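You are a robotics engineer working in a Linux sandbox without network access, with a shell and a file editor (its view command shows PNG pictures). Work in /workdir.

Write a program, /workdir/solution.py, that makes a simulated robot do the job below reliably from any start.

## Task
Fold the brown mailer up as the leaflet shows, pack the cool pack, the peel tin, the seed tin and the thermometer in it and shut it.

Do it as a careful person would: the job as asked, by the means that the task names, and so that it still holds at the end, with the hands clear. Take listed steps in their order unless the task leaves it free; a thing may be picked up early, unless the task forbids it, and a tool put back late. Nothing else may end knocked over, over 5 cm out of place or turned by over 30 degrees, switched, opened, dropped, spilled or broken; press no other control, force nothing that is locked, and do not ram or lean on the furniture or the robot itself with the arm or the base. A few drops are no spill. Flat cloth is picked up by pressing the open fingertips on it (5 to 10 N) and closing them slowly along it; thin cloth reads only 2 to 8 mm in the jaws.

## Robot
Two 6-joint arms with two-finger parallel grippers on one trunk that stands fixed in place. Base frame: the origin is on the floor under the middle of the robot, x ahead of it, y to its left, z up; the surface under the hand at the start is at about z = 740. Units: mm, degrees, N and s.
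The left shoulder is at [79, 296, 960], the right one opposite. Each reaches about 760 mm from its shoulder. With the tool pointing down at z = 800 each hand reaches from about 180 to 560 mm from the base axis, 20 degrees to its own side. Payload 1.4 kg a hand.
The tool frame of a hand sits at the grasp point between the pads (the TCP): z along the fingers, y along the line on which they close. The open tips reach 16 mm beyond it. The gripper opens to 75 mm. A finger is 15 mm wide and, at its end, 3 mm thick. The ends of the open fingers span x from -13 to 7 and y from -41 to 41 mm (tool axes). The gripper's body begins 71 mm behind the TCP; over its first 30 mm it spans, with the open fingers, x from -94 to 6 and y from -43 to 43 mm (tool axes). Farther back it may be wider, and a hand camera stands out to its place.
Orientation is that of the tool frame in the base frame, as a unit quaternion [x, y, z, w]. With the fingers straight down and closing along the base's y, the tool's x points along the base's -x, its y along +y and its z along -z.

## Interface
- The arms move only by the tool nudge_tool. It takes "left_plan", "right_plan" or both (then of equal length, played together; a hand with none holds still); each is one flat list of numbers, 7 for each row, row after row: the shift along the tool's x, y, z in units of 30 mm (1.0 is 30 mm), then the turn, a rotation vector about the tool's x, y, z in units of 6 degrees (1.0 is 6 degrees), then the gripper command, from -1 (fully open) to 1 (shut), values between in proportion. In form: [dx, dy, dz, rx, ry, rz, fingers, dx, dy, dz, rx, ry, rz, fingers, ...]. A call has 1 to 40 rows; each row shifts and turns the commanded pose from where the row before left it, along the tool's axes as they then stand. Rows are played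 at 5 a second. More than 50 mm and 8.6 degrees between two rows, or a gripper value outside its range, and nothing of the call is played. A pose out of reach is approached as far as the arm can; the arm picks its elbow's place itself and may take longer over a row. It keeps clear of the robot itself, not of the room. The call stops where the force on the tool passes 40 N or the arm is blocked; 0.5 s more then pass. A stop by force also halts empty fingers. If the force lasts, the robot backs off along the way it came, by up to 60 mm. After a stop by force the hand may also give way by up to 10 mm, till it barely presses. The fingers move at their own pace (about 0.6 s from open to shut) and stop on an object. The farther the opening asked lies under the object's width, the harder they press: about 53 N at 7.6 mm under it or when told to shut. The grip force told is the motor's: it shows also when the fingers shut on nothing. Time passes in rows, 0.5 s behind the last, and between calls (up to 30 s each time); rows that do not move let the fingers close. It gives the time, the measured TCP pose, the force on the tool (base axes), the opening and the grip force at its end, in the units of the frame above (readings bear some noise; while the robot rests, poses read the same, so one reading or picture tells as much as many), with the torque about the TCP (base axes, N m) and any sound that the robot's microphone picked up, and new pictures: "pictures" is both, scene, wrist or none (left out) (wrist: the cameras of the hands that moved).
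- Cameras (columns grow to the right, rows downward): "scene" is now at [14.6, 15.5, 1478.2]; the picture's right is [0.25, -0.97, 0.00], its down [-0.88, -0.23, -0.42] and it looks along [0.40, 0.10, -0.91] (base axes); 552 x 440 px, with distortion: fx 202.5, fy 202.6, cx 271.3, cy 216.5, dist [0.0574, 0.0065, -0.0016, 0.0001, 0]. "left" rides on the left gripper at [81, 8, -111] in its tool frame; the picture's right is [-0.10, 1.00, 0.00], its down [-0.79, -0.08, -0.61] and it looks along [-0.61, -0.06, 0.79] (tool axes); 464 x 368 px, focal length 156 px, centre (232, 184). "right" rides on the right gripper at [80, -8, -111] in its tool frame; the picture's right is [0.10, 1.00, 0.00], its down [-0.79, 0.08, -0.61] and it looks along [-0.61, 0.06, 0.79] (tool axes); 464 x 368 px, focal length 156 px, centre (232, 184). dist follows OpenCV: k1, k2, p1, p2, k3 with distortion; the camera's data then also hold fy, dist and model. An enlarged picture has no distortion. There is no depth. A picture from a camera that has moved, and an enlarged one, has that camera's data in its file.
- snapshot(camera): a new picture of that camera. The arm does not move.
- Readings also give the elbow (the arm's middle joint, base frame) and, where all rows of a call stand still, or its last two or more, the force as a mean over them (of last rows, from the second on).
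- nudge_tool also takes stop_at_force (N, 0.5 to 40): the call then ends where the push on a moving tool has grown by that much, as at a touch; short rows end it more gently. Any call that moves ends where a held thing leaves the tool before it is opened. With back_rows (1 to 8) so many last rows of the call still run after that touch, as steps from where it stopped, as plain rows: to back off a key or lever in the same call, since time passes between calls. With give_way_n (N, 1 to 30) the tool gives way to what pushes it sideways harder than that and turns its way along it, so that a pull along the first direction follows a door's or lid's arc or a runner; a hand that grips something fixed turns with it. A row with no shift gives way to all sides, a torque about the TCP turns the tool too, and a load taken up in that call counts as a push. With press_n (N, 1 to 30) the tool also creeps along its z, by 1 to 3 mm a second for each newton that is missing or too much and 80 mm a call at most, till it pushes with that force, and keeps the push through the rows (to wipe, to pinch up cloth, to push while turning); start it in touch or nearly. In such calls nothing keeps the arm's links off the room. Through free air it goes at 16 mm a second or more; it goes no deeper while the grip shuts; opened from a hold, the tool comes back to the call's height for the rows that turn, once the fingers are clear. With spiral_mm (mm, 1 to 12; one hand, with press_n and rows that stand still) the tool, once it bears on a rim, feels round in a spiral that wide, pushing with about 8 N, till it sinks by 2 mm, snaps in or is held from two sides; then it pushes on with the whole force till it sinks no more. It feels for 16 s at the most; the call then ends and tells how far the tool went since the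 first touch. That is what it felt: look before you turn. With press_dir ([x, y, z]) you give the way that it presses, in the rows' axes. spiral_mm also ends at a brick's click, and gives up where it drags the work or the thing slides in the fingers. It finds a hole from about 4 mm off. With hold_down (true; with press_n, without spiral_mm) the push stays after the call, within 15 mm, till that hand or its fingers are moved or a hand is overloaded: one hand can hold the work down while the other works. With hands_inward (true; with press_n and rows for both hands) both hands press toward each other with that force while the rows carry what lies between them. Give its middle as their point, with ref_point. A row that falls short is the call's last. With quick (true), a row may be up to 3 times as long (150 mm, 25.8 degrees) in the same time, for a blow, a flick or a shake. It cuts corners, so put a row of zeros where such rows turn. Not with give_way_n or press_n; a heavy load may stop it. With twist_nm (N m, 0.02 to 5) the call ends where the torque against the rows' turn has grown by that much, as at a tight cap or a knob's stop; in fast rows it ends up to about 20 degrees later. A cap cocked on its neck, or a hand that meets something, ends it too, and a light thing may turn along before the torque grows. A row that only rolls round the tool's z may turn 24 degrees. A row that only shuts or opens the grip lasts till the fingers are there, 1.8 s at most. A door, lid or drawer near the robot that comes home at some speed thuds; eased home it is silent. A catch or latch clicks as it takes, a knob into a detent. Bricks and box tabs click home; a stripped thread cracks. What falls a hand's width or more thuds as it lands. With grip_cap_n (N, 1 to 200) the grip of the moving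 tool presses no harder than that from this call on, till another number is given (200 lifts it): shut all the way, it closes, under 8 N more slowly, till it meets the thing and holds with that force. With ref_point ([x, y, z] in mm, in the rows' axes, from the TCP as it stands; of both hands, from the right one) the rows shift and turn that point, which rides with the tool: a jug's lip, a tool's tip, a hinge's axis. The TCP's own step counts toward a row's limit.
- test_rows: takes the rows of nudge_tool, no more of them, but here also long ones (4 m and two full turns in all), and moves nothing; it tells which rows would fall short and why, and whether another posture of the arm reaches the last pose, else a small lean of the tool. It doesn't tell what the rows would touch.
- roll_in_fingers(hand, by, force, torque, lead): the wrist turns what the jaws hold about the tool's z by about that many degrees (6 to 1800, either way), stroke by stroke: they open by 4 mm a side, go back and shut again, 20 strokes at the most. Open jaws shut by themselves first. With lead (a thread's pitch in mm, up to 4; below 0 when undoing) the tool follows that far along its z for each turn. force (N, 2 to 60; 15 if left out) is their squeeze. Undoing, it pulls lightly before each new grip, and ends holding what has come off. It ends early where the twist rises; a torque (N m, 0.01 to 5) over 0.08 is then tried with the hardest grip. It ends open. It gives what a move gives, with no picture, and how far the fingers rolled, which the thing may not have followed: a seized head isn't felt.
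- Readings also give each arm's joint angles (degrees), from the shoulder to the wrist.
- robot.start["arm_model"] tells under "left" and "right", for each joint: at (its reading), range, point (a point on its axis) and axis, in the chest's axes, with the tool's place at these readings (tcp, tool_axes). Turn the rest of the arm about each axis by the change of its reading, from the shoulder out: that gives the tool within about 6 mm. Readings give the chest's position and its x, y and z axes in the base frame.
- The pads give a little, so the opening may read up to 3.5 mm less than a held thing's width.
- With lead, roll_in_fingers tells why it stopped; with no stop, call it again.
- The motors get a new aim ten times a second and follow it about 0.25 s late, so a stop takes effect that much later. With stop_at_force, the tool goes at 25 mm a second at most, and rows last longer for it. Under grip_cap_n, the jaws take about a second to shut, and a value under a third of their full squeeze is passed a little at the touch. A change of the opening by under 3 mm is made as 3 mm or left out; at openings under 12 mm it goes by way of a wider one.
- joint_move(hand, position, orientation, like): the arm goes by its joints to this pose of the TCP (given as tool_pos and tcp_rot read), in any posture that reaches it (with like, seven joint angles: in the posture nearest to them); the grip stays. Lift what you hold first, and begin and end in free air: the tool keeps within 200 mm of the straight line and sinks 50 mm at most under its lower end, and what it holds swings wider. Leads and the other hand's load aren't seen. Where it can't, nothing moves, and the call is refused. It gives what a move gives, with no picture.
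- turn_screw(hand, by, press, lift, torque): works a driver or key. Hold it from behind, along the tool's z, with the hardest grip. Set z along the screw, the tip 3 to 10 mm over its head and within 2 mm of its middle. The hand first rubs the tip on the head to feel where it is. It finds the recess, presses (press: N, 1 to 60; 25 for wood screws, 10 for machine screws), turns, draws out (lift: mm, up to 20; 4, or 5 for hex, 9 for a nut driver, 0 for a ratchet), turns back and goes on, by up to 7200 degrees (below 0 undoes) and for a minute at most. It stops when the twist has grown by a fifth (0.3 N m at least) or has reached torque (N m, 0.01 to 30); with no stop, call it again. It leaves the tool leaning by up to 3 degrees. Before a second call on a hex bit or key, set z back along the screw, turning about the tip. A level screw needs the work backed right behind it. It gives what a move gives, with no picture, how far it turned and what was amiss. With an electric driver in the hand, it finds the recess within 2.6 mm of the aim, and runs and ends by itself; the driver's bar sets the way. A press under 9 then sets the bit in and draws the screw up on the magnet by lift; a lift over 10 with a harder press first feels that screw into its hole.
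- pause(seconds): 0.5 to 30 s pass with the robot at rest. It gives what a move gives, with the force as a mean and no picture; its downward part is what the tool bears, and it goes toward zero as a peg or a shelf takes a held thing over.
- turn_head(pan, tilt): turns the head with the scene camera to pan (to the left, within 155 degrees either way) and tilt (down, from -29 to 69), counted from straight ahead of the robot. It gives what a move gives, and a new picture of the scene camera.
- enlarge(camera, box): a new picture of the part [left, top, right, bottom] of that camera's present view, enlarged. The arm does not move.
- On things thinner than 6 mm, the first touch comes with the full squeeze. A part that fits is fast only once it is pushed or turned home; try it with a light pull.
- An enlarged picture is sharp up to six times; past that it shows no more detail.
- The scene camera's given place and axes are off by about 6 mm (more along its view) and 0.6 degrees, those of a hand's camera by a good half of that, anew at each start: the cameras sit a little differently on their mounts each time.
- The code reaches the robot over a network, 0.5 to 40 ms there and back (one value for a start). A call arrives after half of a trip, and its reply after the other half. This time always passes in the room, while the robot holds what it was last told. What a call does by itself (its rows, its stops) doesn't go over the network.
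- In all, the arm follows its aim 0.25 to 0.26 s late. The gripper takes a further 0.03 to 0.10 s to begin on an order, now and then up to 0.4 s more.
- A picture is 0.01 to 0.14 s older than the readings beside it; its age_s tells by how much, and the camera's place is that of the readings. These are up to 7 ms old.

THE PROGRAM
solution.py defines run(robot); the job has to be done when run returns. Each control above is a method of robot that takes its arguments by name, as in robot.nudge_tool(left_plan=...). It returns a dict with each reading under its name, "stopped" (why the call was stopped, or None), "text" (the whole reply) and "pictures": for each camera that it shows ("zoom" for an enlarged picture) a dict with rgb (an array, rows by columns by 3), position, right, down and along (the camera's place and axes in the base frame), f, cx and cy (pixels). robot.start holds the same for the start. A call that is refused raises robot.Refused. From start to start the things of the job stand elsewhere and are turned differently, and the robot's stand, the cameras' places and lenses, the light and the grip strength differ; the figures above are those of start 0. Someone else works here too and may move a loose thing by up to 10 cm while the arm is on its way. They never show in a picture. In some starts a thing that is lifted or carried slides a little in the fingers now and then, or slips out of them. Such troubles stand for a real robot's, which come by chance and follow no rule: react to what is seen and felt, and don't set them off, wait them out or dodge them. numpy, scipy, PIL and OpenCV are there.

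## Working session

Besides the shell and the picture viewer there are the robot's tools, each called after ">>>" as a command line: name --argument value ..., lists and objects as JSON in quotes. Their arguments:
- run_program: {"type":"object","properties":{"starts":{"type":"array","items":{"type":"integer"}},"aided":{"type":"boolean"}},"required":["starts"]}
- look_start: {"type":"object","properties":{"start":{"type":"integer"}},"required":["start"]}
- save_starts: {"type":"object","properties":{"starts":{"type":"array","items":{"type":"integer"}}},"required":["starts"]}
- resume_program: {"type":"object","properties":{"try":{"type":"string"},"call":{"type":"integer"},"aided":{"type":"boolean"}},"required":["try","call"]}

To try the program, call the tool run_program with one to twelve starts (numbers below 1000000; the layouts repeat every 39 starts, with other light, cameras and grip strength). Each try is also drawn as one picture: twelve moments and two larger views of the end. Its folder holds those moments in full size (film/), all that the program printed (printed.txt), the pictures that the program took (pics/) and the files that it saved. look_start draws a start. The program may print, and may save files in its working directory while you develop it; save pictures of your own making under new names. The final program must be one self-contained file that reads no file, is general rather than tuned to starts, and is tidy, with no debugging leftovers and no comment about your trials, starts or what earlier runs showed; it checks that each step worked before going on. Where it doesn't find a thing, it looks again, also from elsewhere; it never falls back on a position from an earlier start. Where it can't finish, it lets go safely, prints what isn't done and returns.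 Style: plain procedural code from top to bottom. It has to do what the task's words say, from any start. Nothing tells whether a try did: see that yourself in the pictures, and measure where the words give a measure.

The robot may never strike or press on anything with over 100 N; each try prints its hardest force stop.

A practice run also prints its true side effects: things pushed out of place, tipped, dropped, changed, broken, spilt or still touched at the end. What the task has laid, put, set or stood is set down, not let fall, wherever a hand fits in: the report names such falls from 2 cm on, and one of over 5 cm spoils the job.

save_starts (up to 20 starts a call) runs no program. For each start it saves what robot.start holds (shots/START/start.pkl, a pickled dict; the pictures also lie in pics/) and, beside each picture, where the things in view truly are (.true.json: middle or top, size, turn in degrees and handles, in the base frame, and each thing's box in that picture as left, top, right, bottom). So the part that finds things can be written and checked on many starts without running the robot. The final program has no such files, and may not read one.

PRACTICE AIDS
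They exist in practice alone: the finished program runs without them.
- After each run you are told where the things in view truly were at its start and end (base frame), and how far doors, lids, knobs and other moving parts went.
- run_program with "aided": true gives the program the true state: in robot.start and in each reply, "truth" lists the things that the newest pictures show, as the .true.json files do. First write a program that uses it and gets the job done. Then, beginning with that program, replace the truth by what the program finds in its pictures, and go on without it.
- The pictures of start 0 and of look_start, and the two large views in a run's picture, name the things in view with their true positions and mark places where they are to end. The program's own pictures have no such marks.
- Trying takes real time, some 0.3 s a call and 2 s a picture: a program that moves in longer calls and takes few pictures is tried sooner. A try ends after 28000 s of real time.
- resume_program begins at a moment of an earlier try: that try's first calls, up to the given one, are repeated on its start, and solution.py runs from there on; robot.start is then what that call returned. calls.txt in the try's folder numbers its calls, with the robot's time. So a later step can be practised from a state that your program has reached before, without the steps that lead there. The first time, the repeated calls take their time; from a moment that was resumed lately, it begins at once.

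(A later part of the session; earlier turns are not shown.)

```bash
cd /workdir && cat src/g_blank.py src/h_sides.py
```

```text
# ---------------------------------------------------------------- sliding the flat blank

SPOTS = np.array([(s * u, v, CARD) for s in (1, -1) for u, v in
                  ((190, 33), (190, -33), (122, 0), (118, -85), (50, -90), (118, 85), (108, 180), (50, 170), (45, 250))])


def on_the_way(A, B, t):
    return between(A @ shift(MIDDLE), B @ shift(MIDDLE), t) @ shift(-MIDDLE)


def standing(hand, p):
    """Fingers about upright at a point of the table."""
    out = p[:2] - [60, 300 * SIDE[hand]]
    return aim(np.clip((norm(out) - 480) / 5, 0, 25), azimuth(out))


def pressing_spots(B):
    """Two spots far apart on the blank that the hands can press, over the table, all the way to B.

    Neither may come so far toward the robot that it alone, should the other slip, would draw the blank off the table.
    """
    paths = np.array([xf(on_the_way(G['B'], B, t), SPOTS) for t in (0, .5, 1)])
    safe = xf(G['B'], MIDDLE)[0] + paths[2, :, 0] - paths[0, :, 0] > min(G['edge'] + 25, xf(G['B'], MIDDLE)[0])
    ease = {h: safe * [min(min(room(h, goal(standing(h, p), p)['T']), (p[0] - G['edge'] - 15) / 2) for p in path)
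                       for path in paths.transpose(1, 0, 2)] for h in SIDE}
    pairs = []
    for i, k in grid(range(len(SPOTS)), range(len(SPOTS))):
        apart, across = norm(SPOTS[i] - SPOTS[k]), (paths[:, i, 1] - paths[:, k, 1]).min()
        least = min(ease['left'][i], ease['right'][k], (across - 120) / 8)
        if apart > 255 and least > 3:
            pairs.append((min(least, 10) + apart / 15 - norm((SPOTS[i] + SPOTS[k]) / 2 - MIDDLE) / 12, i, k))
    return pairs and dict(zip(SIDE, SPOTS[list(max(pairs)[1:])]))


def slide(target):
    """Draws the blank toward the target with two fingertips, as far as one stroke goes."""
    A, turn = G['B'], wrapped(place_of(target)[2] - place_of(G['B'])[2])
    start, end = xf(A, MIDDLE), xf(target, MIDDLE)
    if abs(turn) > 30:
        end[0] = max(end[0], G['edge'] + 125)
    far = start[0] > end[0] + 50  # turned there, it might sweep what stands behind it
    for most, share in (15 if far else 58, 1), (15 if far else 40, 1), (25, 1), (12, 1), (12, .5), (0, .3):
        middle = start + share * 1.08 * (end - start)
        B = pose(rot(UP, np.clip(turn + np.clip(turn, -7, 7), -most, most)) @ A[:3, :3], middle) @ shift(-MIDDLE)
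        spots = pressing_spots(B)
        if spots:
            break
    else:
        raise Unfinished('the blank is out of reach')
    dbg(say('slide', place_of(B), spots))

    def press(hand, t, z=0, force=0, pull=0):
        p, ahead = (xf(on_the_way(A, B, k), spots[hand]) for k in (t, t + .01))
        R = standing(hand, p)
        return goal(R, p + z * UP, lowest(R), pull * (ahead - p) / (norm(ahead - p) + .05) - force * UP)

    travel({h: press(h, 0, 35) for h in SIDE})
    drive({h: [press(h, 0, 7), press(h, 0), press(h, 0, 0, 14)] for h in SIDE}, 10)
    drive({h: [stay(h)] * 3 + [press(h, t, 0, 14, 9) for t in np.linspace(0, 1, 6)] for h in SIDE}, 15, press_n=14)
    dbg(sh('slid', 'left'), sh('slid', 'right'))
    for h in SIDE:
        take_stock(h)
    drive({h: [drawn_back(stay(h), 0, up) for up in (8, 50)] for h in SIDE}, 15)
    G['B'] = on_the_way(A, B, .85)


def lies_at(target, mm, deg):
    return (gap(G['B'] @ shift(MIDDLE / 2), target @ shift(MIDDLE / 2)) < (mm, deg)).all()


# ---------------------------------------------------------------- the front and back walls

def near_side():
    """The axis of the mailer that points at the robot."""
    return np.round(G['B'][:3, :3].T @ [-1, 0, 0] / 1.4)


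def pinch_up(hand, flap, along, length, tilt=40, lean=0):
    """One fingertip in the crease, the other at the flap's edge; the hand tilts and takes the flap up."""
    out = np.array([*PANELS[flap][2], 0])
    crease = np.r_[PANELS[flap][1], CARD] + along * near_side()
    dip, wide = G['dips'].get(flap, -3.7), length + 13

    def way(angle, force=0, z=0, w=0, share=0):
        e = cs(angle) * out + sn(angle) * UP
        R = axes(sn(angle) * out - cs(angle) * UP, near_side()) @ rot([0, -1, 0], lean)
        point = (min(lean, 6), np.sign(R[:, 1] @ e) * (share - .5) * length, 16)
        return at_mailer(R, crease + share * length * e + z * UP, point, -force * UP, w)

    def level(force, z, w=wide):
        return way(dip, force, z - 1.4 - length / 2 * sn(dip), w, .5)

    travel({hand: level(0, 40)})
    drive({hand: [level(0, 8), level(0, 0), level(14, 0)]}, 8)
    rise = bear(hand, 21)
    drive({hand: level(14, rise, 0)}, settle=5, grip_cap_n=13)
    dbg(sh('pinch %.1f' % dip, hand))
    first, angle = width(hand), 0
    for next_angle in 7, .6 * tilt, tilt:
        if width(hand) > length - 14:
            angle = next_angle
            drive({hand: way(angle, 16, rise)}, deg=6, grip_cap_n=13 if angle < 8 else 22)
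            rise += bear(hand, 21) if angle < tilt else 0
    dbg(say('tilted', angle, width(hand)))
    if width(hand) > length - 14:
        call('pause', seconds=3)
        G['folds'][flap] = 19
    G['dips'][flap] = dip + (2 if first < length - 5 else -1.5)
    drive({hand: [way(angle / 2, 10, rise), way(angle / 2, 0, 5)]}, deg=6)
    drive({hand: way(angle / 2, 0, 8, wide)}, settle=1, grip_cap_n=200)
    drive({hand: way(angle / 2, 0, 60, wide)})


def hold(hand, R, spot, force=22, over=110):
    """Presses the mailer down with the shut fingertips, coming in so high over the spot."""
    def press(z, newtons=0):
        return at_mailer(R, spot + z * UP, lowest(R), -newtons * UP)

    travel({hand: [above(stay(hand, w=0), max(over, 150)), press(over)]})
    drive({hand: [press(40), press(10)]}, 25)
    drive({hand: [press(0), press(0, force - 6)]}, 5)
    bear(hand, force)


def let_go(hand, back=0, up=110):
    drive({hand: [drawn_back(stay(hand), 0, 4), drawn_back(stay(hand), back, up)]}, 25)


def poke(wall, r, z, lean, F=(0, 0)):
    """Shut fingers that point in over a wall's crease, their tip r outside it and z over the table."""
    out = np.array([*PANELS[wall][2], 0])
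    crease = np.r_[PANELS[wall][1], 0] - 24 * near_side()  # beside the front wall's thumb notch
    R = axes(-sn(lean) * out - cs(lean) * UP, near_side())
    return at_mailer(R, crease + r * out + z * UP, (0, -3 * np.sign(R[:, 1] @ out), 16), F[0] * out + F[1] * UP)


def behind(wall, angle, r, lean, force=0):
    """The fingertips on the outside of a wall that is folded by that angle."""
    return poke(wall, r * cs(angle) + 1.4 * sn(angle), 1.4 + r * sn(angle) - 1.4 * cs(angle), lean,
                (-force * sn(angle), force * cs(angle)))


def overfold(hand, wall, angles, leans, holder=None):
    """Pushes a wall far past upright and holds it there until the crease has set, so that it springs back upright."""
    def way(angle, force, r=0):
        return behind(wall, angle, r or 50 - angle / 25, np.interp(angle, angles, leans), force)

    drive({hand: [way(a, 1 + a / 25) for a in np.linspace(angles[0], 136, 9)]}, 10)
    drive({hand: [way(*a) for a in np.linspace((136, 6.5), (146, 26 if holder else 20), 18)]})  # slowly: here the ears meet the floor
    if holder:
        let_go(holder, 70, 20)
        drive({hand: way(150, 30)})
    call('pause', seconds=8)
    dbg(peek('peak'))
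    drive({hand: [way(*a) for a in ((135, 5, 43), (120, 3, 41), (100, 1, 39), (80, 0, 38), (70, 0, 38))]}, 15)
    drive({hand: drawn_back(stay(hand), 40, 20)})
    G['folds'].update({wall: 85, **{wall + ' ear' + end: -13 for end in END.values()}})


def raise_back(hand):
    """Gets under the raised tuck flap, lifts the lid to start the back wall's crease, and then folds that wall."""
    hold(OTHER[hand], axes([0, sn(20), -cs(20)], near_side()), (-45 * near_side()[0], -15, CARD))
    travel({hand: poke('back', 250, 50, 57)})
    if fold('back') < 28:
        r = 167.5 + 31 * cs(fold('tuck'))
        drive({hand: [poke('back', *a) for a in ((234, 10, 57), (r + 5, 10, 57), (r + 1, 27, 68))]}, 10)
        drive({hand: [behind('back', a, r + 1, 80) for a in (17, 32, 46, 60, 40, 20)]}, 20)
        drive({hand: [poke('back', r, 34, 72), poke('back', 152, 28, 72)]}, 15)  # under the lid, which by now stands by itself
        dbg(peek('under'))
        drive({hand: [behind('back', a, r, 80) for a, r in ((23, 152), (33, 150), (32, 110))]}, 20)
        drive({hand: [behind('back', a, 105 + a / 6, 80, 2) for a in (45, 60, 70, 80)]}, 20)
        dbg(peek('up'))
        drive({hand: [behind('back', a, 112, 80) for a in (60, 40)]}, 25)
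    drive({hand: poke('back', 90, 24, 68)}, 25)
    drive({hand: poke('back', 43, 22, 68)}, 12)
    overfold(hand, 'back', [35, 50, 80, 146], [68, 76, 76, 45], OTHER[hand])
    G['folds']['lid'] = -25
    drive({hand: poke('back', 200, 70, 57)})


def raise_front(hand):
    travel({hand: poke('front', 85, 50, 50)})
    hold(OTHER[hand], axes([0, sn(7), -cs(7)], near_side()) @ rot([0, -1, 0], 12), (0, 12, CARD), 20, 260)
    drive({hand: [poke('front', 70, 10, 50), poke('front', 46, 10, 50)]}, 10)
    overfold(hand, 'front', [20, 50, 140], [50, 60, 60])
    let_go(OTHER[hand], up=260)
    travel({OTHER[hand]: above(home(OTHER[hand], 0), 260)})


def draw_round(hand, target):
    """Takes the front wall between the fingers and draws the mailer over the table to the target."""
    A = G['B']
    R = axes(-UP, [-SIDE[hand], 0, 0]) @ rot([0, -1, 0], 18)

    def grip(t, z, w):
        return moved(goal(R, [0, -57, z], w=w), on_the_way(A, target, t))

    travel({hand: [above(stay(hand), 260), grip(0, 260, 45)], OTHER[hand]: home(OTHER[hand], 0, 450)})
    drive({hand: grip(0, 85, 45)})
    drive({hand: grip(0, 25, 45)}, 20)
    drive({hand: grip(0, 25, 0)}, settle=3)
    if not 1 < width(hand) < 6:
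        raise Stopped('the wall is not in the fingers')
    drive({hand: [grip(t, 27, 0) for t in np.linspace(0, 1, 8)]}, 20, 5, settle=1)
    G['B'] = target
    drive({hand: [grip(1, 25, 0), grip(1, 25, 45)]}, settle=2)
    drive({hand: grip(1, 120, 45)})
# ---------------------------------------------------------------- the ears and the side walls
# From here on the front wall faces the robot; s is 1 for the right side and -1 for the left.

HAND = {1: 'right', -1: 'left'}
FRONT = np.array([0, -1, 0])


def hold_floor(s):
    """The other hand holds the mailer down for work on side s."""
    hold(HAND[-s], rot([0, 1, 0], -10 * s) @ axes([0, sn(22), -cs(22)], FRONT), (-30 * s, -12, CARD), 20)


def from_side(s, lean, yaw):
    """Fingers that point in from side s, turned by yaw toward the back."""
    return axes([-s * sn(lean) * cs(yaw), sn(lean) * sn(yaw), -cs(lean)], FRONT)


def fold_ear(s, wall):
    hand, e, W = HAND[s], PANELS[wall][2][1], frames(G['folds'])[wall]
    ear = wall + ' ear' + END[s]
    first, clear, yaws = (-20, 8, [8, 40]) if wall == 'back' else (min(fold(ear), -14), 18, [0, 10])

    def way(angle, r=28, force=0, z=20, off=0):
        along, away = np.array([s * cs(angle), 0, sn(angle)]), np.array([s * sn(angle), 0, -cs(angle)])
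        p = xf(W, [90 * s, (56.5 + z) * e, 1.4] + r * along + (7 + off) * away)
        F = [-force * s * sn(min(angle, 90)), -force * e * cs(min(angle, 90)), 0]
        return at_mailer(from_side(s, 57, np.interp(angle, [30, 145], yaws)), [*p[:2], z], TIP, F)

    travel({hand: way(first, 80, 0, 45, clear)})
    drive({hand: [way(first, r, 0, 20, clear) for r in (60, 40)] + [way(a, 38 - a / 9, .5 + a / 70) for a in range(0, 101, 20)]
           + [way(120, 30, 2.5), way(135, 36, 3.5), way(146, 42, 4.5)]}, 12)
    call('pause', seconds=6)
    dbg(peek('ear'))
    drive({hand: [way(125, 32), way(95), way(75, off=25, z=25), way(75, off=60, z=55)]}, 20)
    G['folds'][ear] = 85


def straighten(s, wall):
    """Pushes the front or back wall upright again by its end."""
    e = PANELS[wall][2][1]

    def way(u, off, z=34, force=0):
        return at_mailer(from_side(s, 60, -8 if e > 0 else 20), [u * s, (64.5 + off) * e, z], TIP, [0, -force * e, 0])

    travel({HAND[s]: way(150, 20, 55)})
    drive({HAND[s]: [way(120, 20), way(83, 20), way(83, -3, force=2)]}, 12, settle=1)
    drive({HAND[s]: [way(83, 12), way(150, 12, 55)]}, 20)
    G['folds'][wall] = 85


def at_side(s, r, z, lean, F=(0, 0), w=0, tip=0):
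    """The inner fingertip r outside the side wall's crease and z over the table; or the point so far inward of it."""
    R = rot([0, s, 0], lean) @ axes([0, sn(20), -cs(20)], FRONT)
    return at_mailer(R, [(93.2 + r) * s, -14, z], (0, -(w / 2 + tip) * s * np.sign(R[0, 1]), 16), [s * F[0], 0, F[1]], w)


def on_inner(s, outer, top, inner, d, lean, force=0, w=0, tip=3):
    """A fingertip on the inner wall, d from its crease, when the side's three creases are folded by these angles."""
    angles = np.cumsum([outer, top, inner, -90])
    r, z = np.array([cs(angles), sn(angles)]) @ [58.1, 6.8, d, 1.4]
    return at_side(s, r, 1.4 + z, lean, (-force * cs(angles[3]), -force * sn(angles[3])), w, tip)


def crease_side(s):
    """Lifts the side by its inner wall, and then pushes close to the narrow top, which would else stay unfolded."""
    hand = HAND[s]
    travel({hand: at_side(s, 150, 50, 55)})
    drive({hand: [at_side(s, r, 11, 55, tip=3) for r in (132, 104)]}, 10)
    drive({hand: [on_inner(s, a, 0, 20 + .3 * a, 37 + a / 15, 60, 1 + a / 50) for a in (10, 25, 40, 55, 70, 50, 25)]}, 15)
    dbg(peek('rest'))
    drive({hand: [on_inner(s, a, 0, 20, 11, 60, a / 30, 25) for a in (20, 40, 60, 75, 88)]}, 12)
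    dbg(peek('up'))
    drive({hand: [on_inner(s, 90, a, 25 + a / 4, 11 + a / 40, 56 - a / 2, 4 + a / 16, 25, 3 - a / 28) for a in (20, 40, 60, 80)]}, 4, 4, 2)
    dbg(sh('top', hand), peek('top'))
    drive({hand: [on_inner(s, 90, 35, 15, 13, 35, 0, 25), on_inner(s, 65, 20, 15, 13, 50, 0, 30), at_side(s, 50, 90, 55, w=70)]}, 12)
    dbg(peek('rest'))


def roll_side(s):
    """One finger raises and backs the outer wall, the other rolls the inner wall over the ears until its tabs are home."""
    hand = HAND[s]

    def backing(outer, lean, w):
        return at_side(s, 46 * cs(outer) + 1.4 * sn(outer), 46 * sn(outer), lean, (-outer / 30, 0), w, -w)

    def rolling(angle, d, lean, force):
        return at_side(s, d * cs(angle), 61.5 + d * sn(angle), lean, (0, -force), (1 - d * cs(angle)) / cs(lean))

    travel({hand: drawn_back(backing(35, 58, 70), 40)})
    drive({hand: [backing(*a) for a in ((35, 58, 70), (55, 58, 70), (72, 55, 66), (89, 50, 60))]}, 12)
    dbg(peek('up'))
    drive({hand: [rolling(*a) for a in ((153, 43, 44, 2), (170, 40, 32, 4), (195, 41, 18, 4), (222, 44, 4, 3))]}, 6, 4)
    dbg(peek('222'))
    drive({hand: [rolling(*a) for a in ((232, 41, 0, 0), (240, 36, 0, 0))]}, 4, 4, 1)
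    dbg(sh('240', hand), peek('240'))
    drive({hand: at_side(s, -8.2, 36, 0, w=9.6)}, 1.5, settle=2)  # rising, for the tabs ride over the floor
    dbg(sh('shut', hand), peek('shut'))
    drive({hand: stay(hand, w=0)}, settle=2)
    drive({hand: stay(hand)}, settle=3, grip_cap_n=16)  # a light grip is only to be had by way of a hard one
    dbg(sh('cap', hand), peek('cap'))
    drive({hand: [at_side(s, -8.2, z, 0, (0, -force), tip=4.8) for z, force in ((30, 8), (27, 14), (24, 19), (21, 22))]}, 1, settle=2)
    dbg(sh('seat', hand), peek('seat'))
    drive({hand: [stay(hand, F=np.zeros(3), w=18), at_side(s, -18, 27, 0, w=30)]}, 10, settle=2, grip_cap_n=200)
    drive({hand: at_side(s, -18, 85, 0, w=30)})
    G['folds'].update({'outer' + END[s]: 90, 'top' + END[s]: 85, 'inner' + END[s]: 95})


def press_home(s):
    """Presses on the top of a rolled side wall, which drives its tabs through their slots."""
    hand = HAND[s]
    travel({hand: at_side(s, -5, 85, 0)}, settle=2)
    drive({hand: [at_side(s, -5, 66, 0), at_side(s, -5, 62, 0, (0, -17))]}, 5, settle=1)
    bear(hand, 23)
    dbg(sh('press', hand), peek('press'))
    drive({hand: at_side(s, -5, 110, 0)})
```

```bash
cd /workdir && cat src/i_lid.py src/z_run.py; cat dev/dev.py; cat lg.sh
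```

```text
# ---------------------------------------------------------------- the lid

def lid_frames(lid, tuck=0):
    return frames({'back': 89, 'lid': lid, 'tuck': tuck})


def at_wing(s, lid, angle, w, r=40, off=0):
    """The side's hand astride the lid's edge, one fingertip behind the wing when that is folded by the angle."""
    R, depth = axes([-s * sn(62) * cs(5), -cs(62), -sn(62) * sn(5)], FRONT), 3.5 + off
    p = [s * (82.2 + r * cs(angle) + depth * sn(angle)), 178, 1.4 + r * sn(angle) - depth * cs(angle)]
    return moved(goal(R, p, (0, (w / 2 + 1.5) * np.sign(R[2, 1]), 16), w=w), G['B'] @ lid_frames(lid)['lid'])


def at_tuck(s, lid, tuck, w, off=0, force=0):
    """The side's hand astride the tuck flap, pushing down along the lid."""
    lean, F = 58 if s < 0 else 38, lid_frames(lid, tuck)
    g = drawn_back(goal(axes([-s * sn(lean), -cs(lean), 0], FRONT), [18 * s, 240, 1.4], w=w), off)
    return dict(moved(g, G['B'] @ F['tuck']), F=-force * (G['B'] @ F['lid'])[:3, 1])


def at_front(s, z, w):
    return at_mailer(aim(42, 90 + 90 * s), [58 * s, -57, z], w=w)


def take_lid(s):
    """The hand of side s takes the front wall, and the other hand the tuck flap."""
    hand, holder, lid, tuck = HAND[s], HAND[-s], fold('lid'), fold('tuck')
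    travel({holder: [above(stay(holder, w=70), 260), at_tuck(-s, lid, tuck, 70, 85)], hand: at_front(s, 95, 40)})
    drive({holder: at_tuck(-s, lid, tuck, 70), hand: at_front(s, 42, 40)}, 20)
    drive({holder: at_tuck(-s, lid, tuck, 0), hand: at_front(s, 42, 0)}, settle=3)
    dbg(sh('top', holder))
    if width(holder) < 1:
        raise Stopped('the tuck flap is not in the fingers')


def leave_lid(s, tuck):
    hand, holder = HAND[s], HAND[-s]
    drive({holder: at_tuck(-s, 5, tuck, 0)}, 15)
    drive({holder: at_tuck(-s, 5, tuck, 70), hand: stay(hand, w=40)}, settle=2)
    drive({holder: at_tuck(-s, 5, tuck, 70, 70), hand: drawn_back(stay(hand), 70, 10)})
    G['folds'].update(lid=0, tuck=tuck)


def fold_wing(s):
    """While the other hand keeps the lid upright, squeezes the wing flat on it so that it springs back square."""
    hand, holder, tuck = HAND[s], HAND[-s], fold('tuck')
    take_lid(s)
    drive({holder: [at_tuck(-s, a, tuck, 0, 0, f) for a, f in zip(np.linspace(fold('lid'), 13, 4), (0, 4, 10, 18))]}, 15)
    drive({hand: at_front(s, 42, 40)}, settle=1)
    drive({hand: drawn_back(at_front(s, 42, 40), 80, 10)})
    G['folds']['lid'] = 10
    look({'lid': (2, 18)})
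    lid = fold('lid')
    travel({hand: [moved(at_wing(s, lid, 0, 50, 130, -60), shift(20 * UP)), at_wing(s, lid, 0, 50, 85, 14)]})
    drive({hand: [at_wing(s, lid, 0, 50, 40, 12)] + [at_wing(s, lid, a, 50 + a / 7) for a in (0, 20, 40, 60, 80, 100, 115)]}, 12)
    drive({hand: [at_wing(s, lid, a, 40 * sn(a) + 3.5) for a in (120, 135, 150, 160)]}, 8, settle=2)
    call('pause', seconds=7)
    dbg(peek('wing'))
    drive({hand: [at_wing(s, lid, a, 40 * sn(a) + 8) for a in (140, 120, 100)]
           + [at_wing(s, lid, 80, 55), at_wing(s, lid, 80, 55, off=50)]}, 15)
    G['folds']['wing' + END[s]] = 92
    leave_lid(s, tuck)


def fold_tuck():
    """Sets the tuck flap's crease."""
    take_lid(-1)
    first = (fold('lid') + 4, fold('tuck') + 10)
    drive({'right': [at_tuck(1, *a, 0) for a in (first, (8, 40), (0, 62), (-10, 83), (-20, 100))]}, 12, 5, settle=2)
    dbg(peek('tuck'))
    drive({'right': [at_tuck(1, *a, 0) for a in ((-10, 80), (5, 60), (22, 50))]}, 12, 5)
    leave_lid(-1, 50)


def lid_from_side():
    """Measures the lid and the tuck flap with the left hand's camera; from above they hide in the mailer's outline."""
    travel({'left': at_mailer(axes([sn(40), 0, -cs(40)], FRONT), [-140, 65, 165])}, settle=1)
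    p = hand_view('left')
    G['folds'] = fit_mailer(p, evidence(p), G['B'], G['folds'], {'lid': (-20, 92), 'tuck': (0, 110)})[1]
    dbg(report('side', ['lid', 'tuck']))
    go_home('left')
    return fold('lid')


def tucking(lid, tuck, force=0, off=0, slack=0):
    """The right hand astride the lid's front crease: the near fingertip on the tuck flap, the far one on the lid."""
    F, lean = lid_frames(lid, tuck), lid - 27 + max(116 - tuck, 0) / 3
    R = axes([0, sn(lean), -cs(lean)], [1, 0, 0]) @ rot([0, -1, 0], 38)
    near, side = xf(F['tuck'], [0, 224 + np.interp(tuck, [50, 85], [39, 35]), -off]), np.sign(R[1, 1])
    w = min(xf(inv(F['lid']), near)[2] / -(side * R[:, 1] @ F['lid'][:3, 2]) + slack, 66)
    return at_mailer(R, near, (6, -side * w / 2, 16), -force * F['lid'][:3, 1], w)


def on_lid(lid, force=0, off=0):
    """The left hand's fingertips on the lid."""
    F, R = lid_frames(lid)['lid'], axes([sn(35), 0, -cs(35)], FRONT)
    return at_mailer(R, xf(F, [-50, 186, -off]), lowest(R), force * F[:3, 2])


def hold_side_wall():
    hold('left', axes([sn(40), 0, -cs(40)], FRONT), (-90, -8, 60), 25, 60)


def open_lid():
    """Pushes a half shut lid upright again, with a fingertip between the wing and the tuck flap."""
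    def way(lid, u, depth):
        return at_mailer(from_side(1, 68, 0), xf(lid_frames(lid)['lid'], [u, 227, depth]))

    lid = fold('lid')
    hold_side_wall()
    travel({'right': [above(stay('right', w=0), 170), way(lid, 130, 30)]})
    drive({'right': [way(lid, 64, 30)] + [way(a, 64, 14) for a in np.linspace(lid, -17, 6)]}, 15)
    dbg(sh('open', 'right'), peek('open'))
    drive({'right': [way(-5, 64, 14), way(8, 64, 30), way(8, 150, 30)]}, 20)
    let_go('left', 60, 40)
    G['folds']['lid'] = 5


def tuck_in():
    """Pinches the tuck flap in and brings it down behind the front wall; the left hand takes the lid over."""
    lid, tuck = fold('lid'), fold('tuck')
    hold_side_wall()
    travel({'right': [above(stay('right'), 260), drawn_back(tucking(lid, tuck, 0, 12, 35), 50)]})
    drive({'right': [tucking(lid, tuck, 0, off, 35) for off in (12, 0)]}, 15)
    drive({'right': [tucking(max(a, lid), *more) for a, *more in
                     ((14, 58, 2, 0, 30), (19, 74, 4, 0, 22), (21, 90, 6, 0, 14), (22, 105, 7, 0, 8), (23, 118, 8, 0, 4), (25, 125, 5, 0, -4))]}, 8, 4, 1)
    dbg(sh('pinch', 'right'), peek('pinch'))
    if gap(where('right'), stay('right')['T'])[0] > 11 or not .5 < G['reply']['right_finger_force'] < 20:
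        raise Stopped('the tuck flap has not folded')
    let_go('left', 70, 10)
    dbg(sh('alone', 'right'), peek('alone'))
    drive({'right': [tucking(a, 125, 1 + (a < 40), 0, -4) for a in (35, 50, 60, 68)]}, 8, 4)
    dbg(sh('68', 'right'), peek('68'))
    travel({'left': drawn_back(on_lid(68), 40)})
    drive({'left': [on_lid(68, 0, 10), on_lid(72, 5)]}, 8, settle=1)
    drive({'right': [tucking(70, 104, 0, 2, 22), drawn_back(tucking(70, 104, 0, 6, 22), 70)]}, 8, 4)
    dbg(sh('free', 'left'), peek('free'))


def press_lid(lid):
    drive({'left': [on_lid(a, force) for a, force in ((lid, 5), (90, 6), (90, 13))]}, 6)
    go_home('right')
    call('pause', seconds=4)
    dbg(sh('90', 'left'), peek('90'))
    drive({'left': [on_lid(90, 0, off) for off in (5, 70)]}, 15)
    G['folds'].update(lid=90, tuck=90)


def shut_lid():
    """Does what the lid needs next, by how it stands."""
    lid = fold('lid')
    if lid > 64:
        travel({'left': [above(stay('left', w=0), 170), drawn_back(on_lid(lid), 40)]})
        press_lid(lid)
    elif lid > 24:
        open_lid()
    elif fold('tuck') < 38:
        fold_tuck()
    else:
        tuck_in()
        press_lid(80)
# ---------------------------------------------------------------- the job

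def until(what, done, act, free=None, tries=4):
    """Does a step and looks at what came of it, until it is done."""
    dbg(mark(what))
    for tried in range(tries + 1):
        try:
            if tried:
                look(free)
            if done():
                return
            if tried < tries:
                dbg(tried and say('AGAIN', what))
                act()
                go_home()
        except Stopped as why:
            dbg(say('FAILED', what, why))
            if not withdraw():
                raise Unfinished(f'{what}: {why}') from None
    raise Unfinished(what)


def begin():
    """Finds the table and the blank, and calibrates on it."""
    go_home(out=480)
    head = call('turn_head', pan=0, tilt=60)['pictures']['scene']
    G['head'] = dict(head, pose=camera(head), size=np.array(head['rgb'].shape[1::-1]))
    p = overview()
    survey_table(p)
    search_mailer(p, 180)
    look()
    until('finding out where the hands are', lambda: G['rounds'], lambda: calibrate(FIRST_VIEWS))


def lay_out():
    """Moves the things out of the way and slides the blank crosswise before the robot."""
    s = 1 if abs(wrapped(place_of(G['B'])[2])) < 90 else -1
    target = flat(max(350, G['edge'] + 75), -60 * s, 90 - 90 * s)
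    swept = np.concatenate([xf(on_the_way(G['B'], target, t), card_points({}, 27))[:, :2] for t in np.linspace(0, 1, 9)])
    go_home(out=480)
    p = overview()
    for name in THINGS:
        G['things'][name] = np.r_[fit_thing(p, name, (460, 0), (290, 620))[0], 0]
    for name in THINGS:
        find(name)

    def aside(name):
        place = G['things'][name]
        return abs(place[1]) > 345 and norm(swept - place[:2], axis=1).min() > 40 + THINGS[name][0] / 2

    for name in sorted(THINGS, key=lambda name: -abs(G['things'][name][1])):
        until(f'moving the {name} aside', lambda: find(name) or aside(name), lambda: park(name, swept), tries=5)
    until('sliding the blank into place', lambda: lies_at(target, 20, 7), lambda: slide(target), tries=10)
    until('finding out where the hands are', lambda: len(G['rounds']) > 1, lambda: calibrate(SECOND_VIEWS))


def long_walls():
    lid_hand = 'left' if near_side()[0] < 0 else 'right'
    until('lifting the front wall', lambda: fold('front') > 13, lambda: pinch_up(OTHER[lid_hand], 'front', 35, 58), {'front': (0, 45)}, 6)
    until('lifting the tuck flap', lambda: fold('tuck') > 15, lambda: pinch_up(lid_hand, 'tuck', 0, 52.5), {'tuck': (0, 60)}, 6)
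    until('folding the back wall up', lambda: fold('back') > 77, lambda: raise_back(lid_hand),
          {'back': (0, 100), 'lid': (-45, 45), 'tuck': (0, 60)})
    until('folding the front wall up', lambda: fold('front') > 77, lambda: raise_front(OTHER[lid_hand]),
          {'front': (10, 100), 'back': (65, 100), 'lid': (-45, 20)})
    target = flat(max(390, G['edge'] + 75), 0, -90)
    until('turning the mailer to face the robot', lambda: lies_at(target, 18, 6), lambda: draw_round(lid_hand, target),
          {'front': (65, 100), 'back': (65, 100), 'lid': (-45, 20), 'tuck': (0, 60), 'front ear left': (-50, 0), 'front ear right': (-50, 0)})


def ears(s):
    names = {wall: wall + ' ear' + END[s] for wall in ('back', 'front')}

    def act():
        hold_floor(s)
        for wall, name in names.items():
            if fold(name) < 72:
                fold_ear(s, wall)
        go_home(HAND[s])
        let_go(HAND[-s])

    until(f'folding the{END[s]} ears in', lambda: min(map(fold, names.values())) >= 72, act,
          {'front': (60, 100), 'back': (60, 100), 'lid': (-45, 20), **dict.fromkeys(names.values(), (-50, 110))})


def side(s):
    outer, top, inner = (name + END[s] for name in ('outer', 'top', 'inner'))
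    until(f'lifting the{END[s]} inner wall', lambda: fold(inner) > 12, lambda: pinch_up(HAND[s], inner, 10, 55.4, 32, 20), {inner: (0, 45)}, 6)

    def act():
        hold_floor(s)
        for wall in 'back', 'front':
            if fold(wall) < 84:
                straighten(s, wall)
        if fold(outer) < 35:
            crease_side(s)
        roll_side(s)
        press_home(s)
        go_home(HAND[s])
        let_go(HAND[-s])

    until(f'folding the{END[s]} side wall', lambda: fold(outer) > 82 and fold(top) + fold(inner) > 165, act,
          {'front': (70, 100), 'back': (70, 100), 'lid': (-45, 20), outer: (0, 92), top: (0, 95), inner: (0, 105)})


def packing():
    for name, u, base in (('cool pack', -32, None), ('peel tin', 32, None), ('seed tin', 0, 'peel tin'), ('thermometer', 0, 'cool pack')):
        def packed():
            find(name)
            P = xf(inv(G['B']), placed(outline(name, 0, 0), G['things'][name][None, :3])[0])
            return abs(P[:, 0]).max() < 76 and -48 < P[:, 1].min() and P[:, 1].max() < 60

        until(f'packing the {name}', packed, lambda: pack(name, u, base), tries=6)
        G['packed'].append(name)


def closing():
    for s in END:
        wing = 'wing' + END[s]
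        until(f'folding the{END[s]} wing', lambda: fold(wing) > 82, lambda: fold_wing(s), {'lid': (-45, 40), 'tuck': (0, 60), wing: (0, 120)})
    until('folding the tuck flap', lambda: fold('tuck') > 38, fold_tuck, {'lid': (-30, 40), 'tuck': (0, 80)})
    until('shutting the lid', lambda: lid_from_side() > 85, shut_lid, {'lid': (-10, 91), 'tuck': (0, 100)}, 9)


STEPS = {'finding the mailer': begin, 'laying it out': lay_out, 'the front and back walls': long_walls,
         'the right ears': lambda: ears(1), 'the left ears': lambda: ears(-1),
         'the right side wall': lambda: side(1), 'the left side wall': lambda: side(-1),
         'packing': packing, 'shutting the mailer': closing}


def run(robot):
    G.update(robot=robot, reply=robot.start, eye=np.eye(4), B=flat(400, 0, 0), folds={}, things={}, packed=[],
             rounds=[], ends=[], dips={})
    dbg(log('start', robot.start))
    for hand in SIDE:
        G[hand] = dict(goal=goal(np.eye(3), UP, w=75), errors=np.zeros(21), trailing=np.zeros(6))
        take_stock(hand)
    for i, step in enumerate(STEPS.values()):
        try:
            step()
        except (Stopped, Unfinished) as why:
            withdraw()
            print(f'Gave up at {why}. Not done:', ', '.join(list(STEPS)[i:]))
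            return
    print('The mailer is folded, packed and shut.')
import pickle, glob, time, sys
np.set_printoptions(precision=1, suppress=True, linewidth=170)
LOG = [0]
def dbg(*a): pass
def say(*a):
    if DRY or PEEK or a[0] in ('FAILED', 'STOPPED', 'AGAIN'): print(LOG[0] - 1, *a)
    if not DRY: print(LOG[0] - 1, *a, file=open('say.txt', 'a'))
def strip(b):
    if isinstance(b, dict): return {x: strip(y) for x, y in b.items() if x not in ('rgb', 'robot', 'arm_model') and not callable(y)}
    return b
def log(kind, r, **k):
    d = strip(r); d.update(k, kind=kind, n=LOG[0], G=strip({a: b for a, b in G.items() if a != 'reply'}))
    if not DRY:
        for c, p in r.get('pictures', {}).items(): cv2.imwrite(f'L{LOG[0]:03d}_{c}.png', p['rgb'][..., ::-1])
        pickle.dump(d, open('log.pkl', 'ab'))
    LOG[0] += 1
    if r.get('truth'): TRUTH[:] = r['truth']
    if r.get('stopped'): say('STOPPED', r['stopped'][:80])
    if r.get('heard'): say('heard', r['heard'])
DRY = False; TRUTH = []
def mark(tag):
    LOG[0] -= 1; log('mark', dict(G['reply'], pictures={}, stopped=None, heard=None, truth=None), tag=tag); say('MARK', tag, 't=%.0f' % G['reply']['time'])
def entries(name):
    f = open(glob.glob(f'/workdir/runs/{name}/log.pkl')[0], 'rb'); out = []
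    while True:
        try: out.append(pickle.load(f))
        except EOFError: return out
def picture(name, e):
    c, p = next(iter(e['pictures'].items())); p = dict(p)
    p['rgb'] = cv2.imread(glob.glob(f"/workdir/runs/{name}/L{e['n']:03d}_{c}.png")[0])[..., ::-1].copy(); return p
def resume(robot, name, n):
    L = [e for e in entries(name) if e['n'] <= n]
    G.update(L[-1]['G']); G['robot'] = robot
    G['reply'] = robot.start if 'left_tool_pos' in robot.start else [e for e in L if 'left_tool_pos' in e][-1]
    LOG[0] = n; log('start', G['reply'])
def true_state(truth):
    ang = {}; B = None
    for t in truth or []:
        if t['name'] == 'brown mailer': B = np.array([*t['centre'][:2], t['yaw'], t['tilt']])
        if 'now' in t and t['name'].startswith('brown'):
            w = t['name'].split()[2:]; s = ' ' + w[0] if w[0] in ('left', 'right') else ''; w = ' '.join(w[bool(s):])
            ang[{'front wall': 'front', 'back wall': 'back', 'tuck flap': 'tuck', 'outer wall': 'outer', 'inner wall': 'inner', 'wall top': 'top', 'lid wing': 'wing'}.get(w, w) + s] = t['now']
    return B, ang, {t['name']: t for t in truth or [] if 'centre' in t}
def short(k): return ''.join(w[0] for w in k.split()[:-1]) + k.split()[-1][0].upper() if ' ' in k else k
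def report(tag, names=None):
    B, ang, _ = true_state(TRUTH); b = place_of(G['B'])
    off = '' if B is None else 'err %s tilt %d' % (np.array([*(b - B[:3])[:2], wrapped(b[2] - B[2])]), B[3])
    say(tag, b.round(), off, ' '.join(f"{short(k)}:{G['folds'].get(k, 0):.0f}" + (f'/{ang[k]:.0f}' if k in ang else '') for k in PANELS
                                      if (names is None or k in names) and abs(G['folds'].get(k, 0)) + abs(ang.get(k, 0)) > 3 or abs(G['folds'].get(k, 0) - ang.get(k, G['folds'].get(k, 0))) > 8))
def report_item(name):
    t = true_state(TRUTH)[2].get(name); p = G['things'].get(name)
    say(name, p if p is None else p.round(), *([] if t is None else ['true', t['centre'], t['yaw'], t['tilt']]))
def sh(tag, hand):
    g = stay(hand); Bi = inv(G['B']); p = xf(Bi @ where(hand), g['point'])
    say(tag, hand[0], p, 'miss', p - xf(Bi @ g['T'], g['point']), 'F', Bi[:3, :3] @ G['reply'][hand + '_contact_force'], 'w', width(hand), 'ff', G['reply'][hand + '_finger_force'])
def peek(tag=''):
    if not PEEK: return
    zoom(xf(G['B'], [0, 20, 50]), 230); B, ang, _ = true_state(TRUTH)
    say('peek', tag, B, ' '.join(f'{short(n)}:{a:.0f}' for n, a in sorted(ang.items()) if abs(a) > 1.5))
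PEEK = False
SPLIT = [False]
_drive = drive
def drive(ways, *a, **k):
    if not SPLIT[0] or k.get('by_joints'): return _drive(ways, *a, **k)
    ways = {h: w if isinstance(w, list) else [w] for h, w in ways.items()}
    SPLIT[0] = False
    try:
        for i in range(max(map(len, ways.values()))):
            _drive({h: w[min(i, len(w) - 1)] for h, w in ways.items()}, *a, **k)
            zoom(xf(G['B'], [0, 60, 40]), 260); B, ang, _ = true_state(TRUTH); h = list(ways)[0]; g = stay(h); Bi = inv(G['B']); p = xf(Bi @ where(h), g['point'])
            say(h[0], p.round(), 'miss', (p - xf(Bi @ g['T'], g['point'])).round(), 'F', (Bi[:3, :3] @ G['reply'][h + '_contact_force']).round(), 'w %.0f ff %.0f' % (width(h), G['reply'][h + '_finger_force']),
                B, ' '.join(f'{short(n)}:{a:.0f}' for n, a in sorted(ang.items()) if n in WATCH), 'd %.0f off %.0f' % tuple(xf(inv(lid_frames(ang.get('lid', 0), ang.get('tuck', 0))['tuck']), p)[1:] - [224, 0]))
    finally: SPLIT[0] = True
WATCH = ['back', 'lid', 'tuck']
# condensed log: lg.sh run from to
f=runs/$1/say.txt; [ -f $f ] || f=runs/$1/printed.txt
grep -v " near \| holds \| in hand \| down \| grip \| score \| true \[" $f | awk -v a=${2:-0} -v b=${3:-9999} '$1>=a && $1<=b' | cut -c1-190 | sed 's/ err \[[^]]*\] tilt 0//; s/  */ /g; s/array(//g; s/, 2.8\])//g; s/stopped in row//; s/; the commanded.*//; s/the held thing left the tool/left/' | cut -c1-140
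```

```bash
cd /workdir && for n in 23 49 52; do echo "=== $n"; grep -n "FAILED\|STOPPED\|AGAIN\|MARK" runs/109_start$n/say.txt | cut -c1-150 | cut -d: -f2- ; done
```

```text
=== 23
6 MARK finding out where the hands are t=5
38 MARK moving the seed tin aside t=48
55 MARK moving the peel tin aside t=73
72 MARK moving the thermometer aside t=98
86 MARK moving the cool pack aside t=122
100 MARK sliding the blank into place t=144
108 AGAIN sliding the blank into place
116 MARK finding out where the hands are t=174
146 MARK lifting the front wall t=222
160 MARK lifting the tuck flap t=249
173 MARK folding the back wall up t=276
196 MARK folding the front wall up t=332
210 MARK turning the mailer to face the robot t=379
219 MARK folding the right ears in t=405
234 MARK folding the left ears in t=455
249 MARK lifting the right inner wall t=503
263 MARK folding the right side wall t=535
283 STOPPED stopped in row 8 (right hand): the held thing left the tool; the commanded pose 
287 FAILED folding the right side wall out of reach
=== 49
6 MARK finding out where the hands are t=6
38 MARK moving the cool pack aside t=51
39 MARK moving the peel tin aside t=51
40 MARK moving the seed tin aside t=51
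45 FAILED moving the seed tin aside a bad grip
55 AGAIN moving the seed tin aside
71 MARK moving the thermometer aside t=97
88 MARK sliding the blank into place t=122
96 AGAIN sliding the blank into place
104 AGAIN sliding the blank into place
112 AGAIN sliding the blank into place
120 MARK finding out where the hands are t=183
150 MARK lifting the front wall t=229
164 MARK lifting the tuck flap t=256
177 MARK folding the back wall up t=283
200 MARK folding the front wall up t=337
214 MARK turning the mailer to face the robot t=386
223 MARK folding the right ears in t=413
238 MARK folding the left ears in t=464
253 MARK lifting the right inner wall t=513
265 AGAIN lifting the right inner wall
279 MARK folding the right side wall t=569
312 MARK lifting the left inner wall t=638
326 MARK folding the left side wall t=673
341 STOPPED stopped in row 7 (left hand): the held thing left the tool; the commanded pose i
345 FAILED folding the left side wall out of reach
359 AGAIN folding the left side wall
367 STOPPED stopped in row 8 (left hand): the held thing left the tool; the commanded pose i
368 STOPPED stopped in row 5 (left hand): the held thing left the tool; the commanded pose i
372 FAILED folding the left side wall out of reach
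386 AGAIN folding the left side wall
407 MARK packing the cool pack t=835
416 STOPPED stopped in row 8 (left hand): the force on the tool passed its limit at 59 N (th
420 FAILED packing the cool pack stopped in row 8 (left hand): the force on the tool passed its limit at 59 N (the readings are from after the sto
427 AGAIN packing the cool pack
440 MARK packing the peel tin t=903
457 MARK packing the seed tin t=934
474 MARK packing the thermometer t=959
488 MARK folding the right wing t=983
505 MARK folding the left wing t=1026
522 MARK folding the tuck flap t=1070
532 MARK shutting the lid t=1097
544 STOPPED stopped in row 6 (right hand): the held thing left the tool; the commanded pose 
=== 52
6 MARK finding out where the hands are t=5
38 MARK moving the seed tin aside t=49
39 MARK moving the peel tin aside t=49
40 MARK moving the thermometer aside t=49
57 MARK moving the cool pack aside t=74
74 MARK sliding the blank into place t=98
77 STOPPED stopped in row 15 (left hand): the force on the tool passed its limit at 40 N (t
77 FAILED sliding the blank into place stopped in row 15 (left hand): the force on the tool passed its limit at 40 N (the readings are from after t
85 AGAIN sliding the blank into place
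93 AGAIN sliding the blank into place
101 AGAIN sliding the blank into place
109 AGAIN sliding the blank into place
117 MARK finding out where the hands are t=174
147 MARK lifting the front wall t=217
159 MARK lifting the tuck flap t=242
168 STOPPED stopped in row 6 (left hand): the held thing left the tool; the commanded pose i
175 MARK folding the back wall up t=274
198 MARK folding the front wall up t=330
212 MARK turning the mailer to face the robot t=379
221 MARK folding the right ears in t=407
236 MARK folding the left ears in t=457
251 MARK lifting the right inner wall t=505
263 MARK folding the right side wall t=534
273 FAILED folding the right side wall out of reach
280 AGAIN folding the right side wall
299 STOPPED stopped in row 2 (right hand): the held thing left the tool; the commanded pose 
314 MARK lifting the left inner wall t=636
326 MARK folding the left side wall t=672
352 MARK packing the cool pack t=728
369 MARK packing the peel tin t=763
374 FAILED packing the peel tin a bad grip
379 AGAIN packing the peel tin
381 FAILED packing the peel tin the thing is no longer there
386 AGAIN packing the peel tin
388 FAILED packing the peel tin the thing is no longer there
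393 AGAIN packing the peel tin
395 FAILED packing the peel tin the thing is no longer there
400 AGAIN packing the peel tin
402 FAILED packing the peel tin the thing is no longer there
407 AGAIN packing the peel tin
409 FAILED packing the peel tin the thing is no longer there
```

```bash
cd /workdir && cat nlib.py; cat build.py; cat ndry.py | head -60
```

```text
import glob
for f in sorted(glob.glob('/workdir/src/*.py')) + ['/workdir/dev/dev.py']: exec(compile(open(f).read(), f, 'exec'))
exec(open('/workdir/top.py').read().split("if __name__")[0])
DRY = True
class Replay:
    """Serves the logged replies in order."""
    def __init__(s, name):
        s.name = name; s.E = {e['n']: e for e in entries(name) if e['kind'] != 'mark'}; s.start = s.get(min(s.E)); s.n = min(s.E)
    def get(s, n):
        e = {k: v for k, v in s.E[n].items() if k not in ('G', 'kind', 'n', 'args')}
        if len(e.get('pictures', {})) == 1: e['pictures'] = {next(iter(e['pictures'])): picture(s.name, s.E[n])}
        return e
    def __getattr__(s, a):
        def f(**k):
            s.n += 1
            while s.E[s.n]['kind'] != a: s.n += 1
            return s.get(s.n)
        return f
def at(name, n, E=None):
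    """G as it was at a call, and that call's picture."""
    E = E or entries(name); L = [e for e in E if e['n'] <= n and e['kind'] != 'mark']
    G.update(L[-1]['G']); G['reply'] = [e for e in L if 'left_tool_pos' in e][-1]; TRUTH[:] = L[-1].get('truth') or []; LOG[0] = n + 1
    if not L[-1].get('pictures'): return
    p = picture(name, L[-1]); c = L[-1]['args']['camera']
    return dict(p, pose=camera(p) @ G['eye'] if c == 'scene' else where(c) @ mount(c, G[c]['errors']))
def draw(p, B, folds, im=None, col=(0, 255, 0)):
    im = p['rgb'][..., ::-1].copy() if im is None else im
    for T, loop in zip(frames(folds).values(), LOOPS): cv2.polylines(im, [np.int32(project(p, xf(B @ T, loop)) * 16)], True, col, 1, cv2.LINE_AA, 4)
    return im
def montage(ims, cols, scale=1, out='/workdir/tmp/m.png'):
    h, w = max(i.shape[0] for i in ims), max(i.shape[1] for i in ims); ims = [cv2.copyMakeBorder(i, 0, h - i.shape[0], 0, w - i.shape[1], 0) for i in ims]
    ims += [ims[0] * 0] * (-len(ims) % cols)
    cv2.imwrite(out, cv2.resize(np.vstack([np.hstack(ims[i:i + cols]) for i in range(0, len(ims), cols)]), None, fx=scale, fy=scale, interpolation=cv2.INTER_AREA))
import sys, glob, re
src = '\n\n'.join(open(f).read().strip('\n') + '\n' for f in sorted(glob.glob('/workdir/src/*.py')))
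if sys.argv[1:] == ['final']:
    src = ''.join(l for l in src.splitlines(True) if not l.lstrip().startswith('dbg('))
    assert 'dbg' not in src
else:
    src += '\n' + open('/workdir/dev/dev.py').read() + ''.join('\n' + open(f).read() for f in sys.argv[1:])
open('/workdir/solution.py', 'w').write(src)
compile(src, 'solution.py', 'exec')
# dry run of the new program with ideal readings; reports reach and collisions.  usage: ndry.py starts... [-v]
exec(open('/workdir/nlib.py').read())
import io, contextlib
O = {}
for f in ('kin', 'motion', 'dev0', 'vis0', 'cal0', 'geo'): exec(open(f'/workdir/{f}.py').read(), O)
def old(folds): return {k.replace('front ear', 'fear').replace('back ear', 'bear').replace(' right', 'R').replace(' left', 'L'): v for k, v in folds.items()}
V = '-v' in sys.argv
class Fake:
    def __init__(s, n):
        s.start = s.r = load(n); G['reply'] = s.r; s.T = {h: reading(h) for h in SIDE}; s.seen = set()
    def out(s):
        s.r = dict(s.r, stopped=None, text='', pictures={})
        for h in SIDE:
            T = stay(h)['T']; s.r[h + '_tool_pos'] = T[:3, 3].tolist(); s.r[h + '_tcp_rot'] = Rotation.from_matrix(T[:3, :3]).as_quat().tolist(); s.r[h + '_contact_force'] = -stay(h)['F'] * 1.4
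        return s.r
    def nudge_tool(s, **k):
        s.r = dict(s.r); worst = {}; n = max(len(k.get(h + '_plan', [])) for h in s.T) // 7; near = (99,)
        for i in range(n):
            for h in s.T:
                if h + '_plan' not in k: continue
                r = np.array(k[h + '_plan'][7 * i:7 * i + 7])
                if norm(r[:3]) * 30 > 50 or norm(r[3:6]) * 6 > 8.6: worst['long'] = r
                s.T[h] = s.T[h] @ twist(np.r_[r[:3] * 30, np.radians(r[3:6] * 6)]); w = (1 - r[6]) * 37.5
                s.r[h + '_grip_width'] = w if w > 0 else s.r[h + '_grip_width'] if s.r[h + '_grip_width'] == HELD[0] or 0 else HELD[0] if k.get('grip_cap_n', 200) < 100 else 2.4
                mg = room(h, s.T[h])
                if mg < worst.get(h, (0,))[0]: worst[h] = (round(mg), inverse(h, s.T[h])[0].round().tolist())
            if i % 3 == 0 or i == n - 1:
                P = {h: O['hand_parts'](s.T[h], s.r[h + '_grip_width']) for h in s.T}
                if norm(s.T['left'][:3, 3] - s.T['right'][:3, 3]) < 400:
                    c = O['clearance'](*[P[h] + O['arm_parts'](h, s.T[h])[1:] for h in P]); a = min(c, key=c.get); near = min(near, (round(c[a]), a, i))
                for h in P:
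                    if h + '_plan' in k and V:
                        fast = abs(np.array(k[h + '_plan'][7 * i:7 * i + 3])).max() > 1.02
                        c = O['clearance']((P[h] if fast else P[h][8:]) + O['arm_parts'](h, s.T[h])[1:], O['box_parts'](G['B'], old(G['folds']))); a = min(c, key=c.get)
                        if c[a] < worst.get(h + 'box', (6,))[0]: worst[h + 'box'] = (round(c[a]), a, i)
        if near[0] < 10: worst['hands'] = near
        if worst: print('  !!', LOG[0], sys._getframe(3).f_code.co_name, sys._getframe(3).f_lineno, sys._getframe(4).f_lineno, worst)
        return s.out()
    def __getattr__(s, a): return lambda **k: s.out()
HELD = [55]
def look(free=None): return np.zeros(2)
def calibrate(p): G['rounds'].append(0)
def overview(): pass
def survey_table(p): G['edge'] = EDGES[N]
def search_mailer(p, t): t = truth(N)['brown mailer']; G['B'] = flat(*t['centre'][:2], t['yaw'])
def hand_view(h): pass
def zoom(*a): pass
def camera(p): return np.eye(4)
def fit_thing(p, name, middle, reach, z=0):
    HELD[0] = THINGS[name][1] - 1
    if name in G['things']: return np.r_[middle, G['things'][name][2]], 2
    t = ITEMS[N][name]; return np.array([*t[:2], t[2]], float), 2
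_p = pinch_up
def pinch_up(*a): HELD[0] = 55; _p(*a)
def report(*a): pass
report_item = sh = mark = report
_say = say
def say(*a):
    if V or a[0] in ('TILTED', 'FAILED') and not (a[0] == 'TILTED' and a[2] < 8) or '-g' in sys.argv and a[0] in ('grip', 'slide'): print('  ', LOG[0], sys._getframe(1).f_code.co_name, *a)
EDGES = [204,264,204,216,264,204,204,288,204,204,296,204,248,304,300,204,204,256,220,208,204,208,344,204,252,308,208,204,248,244,204,252,264,204,204,204,204,296,204]
```

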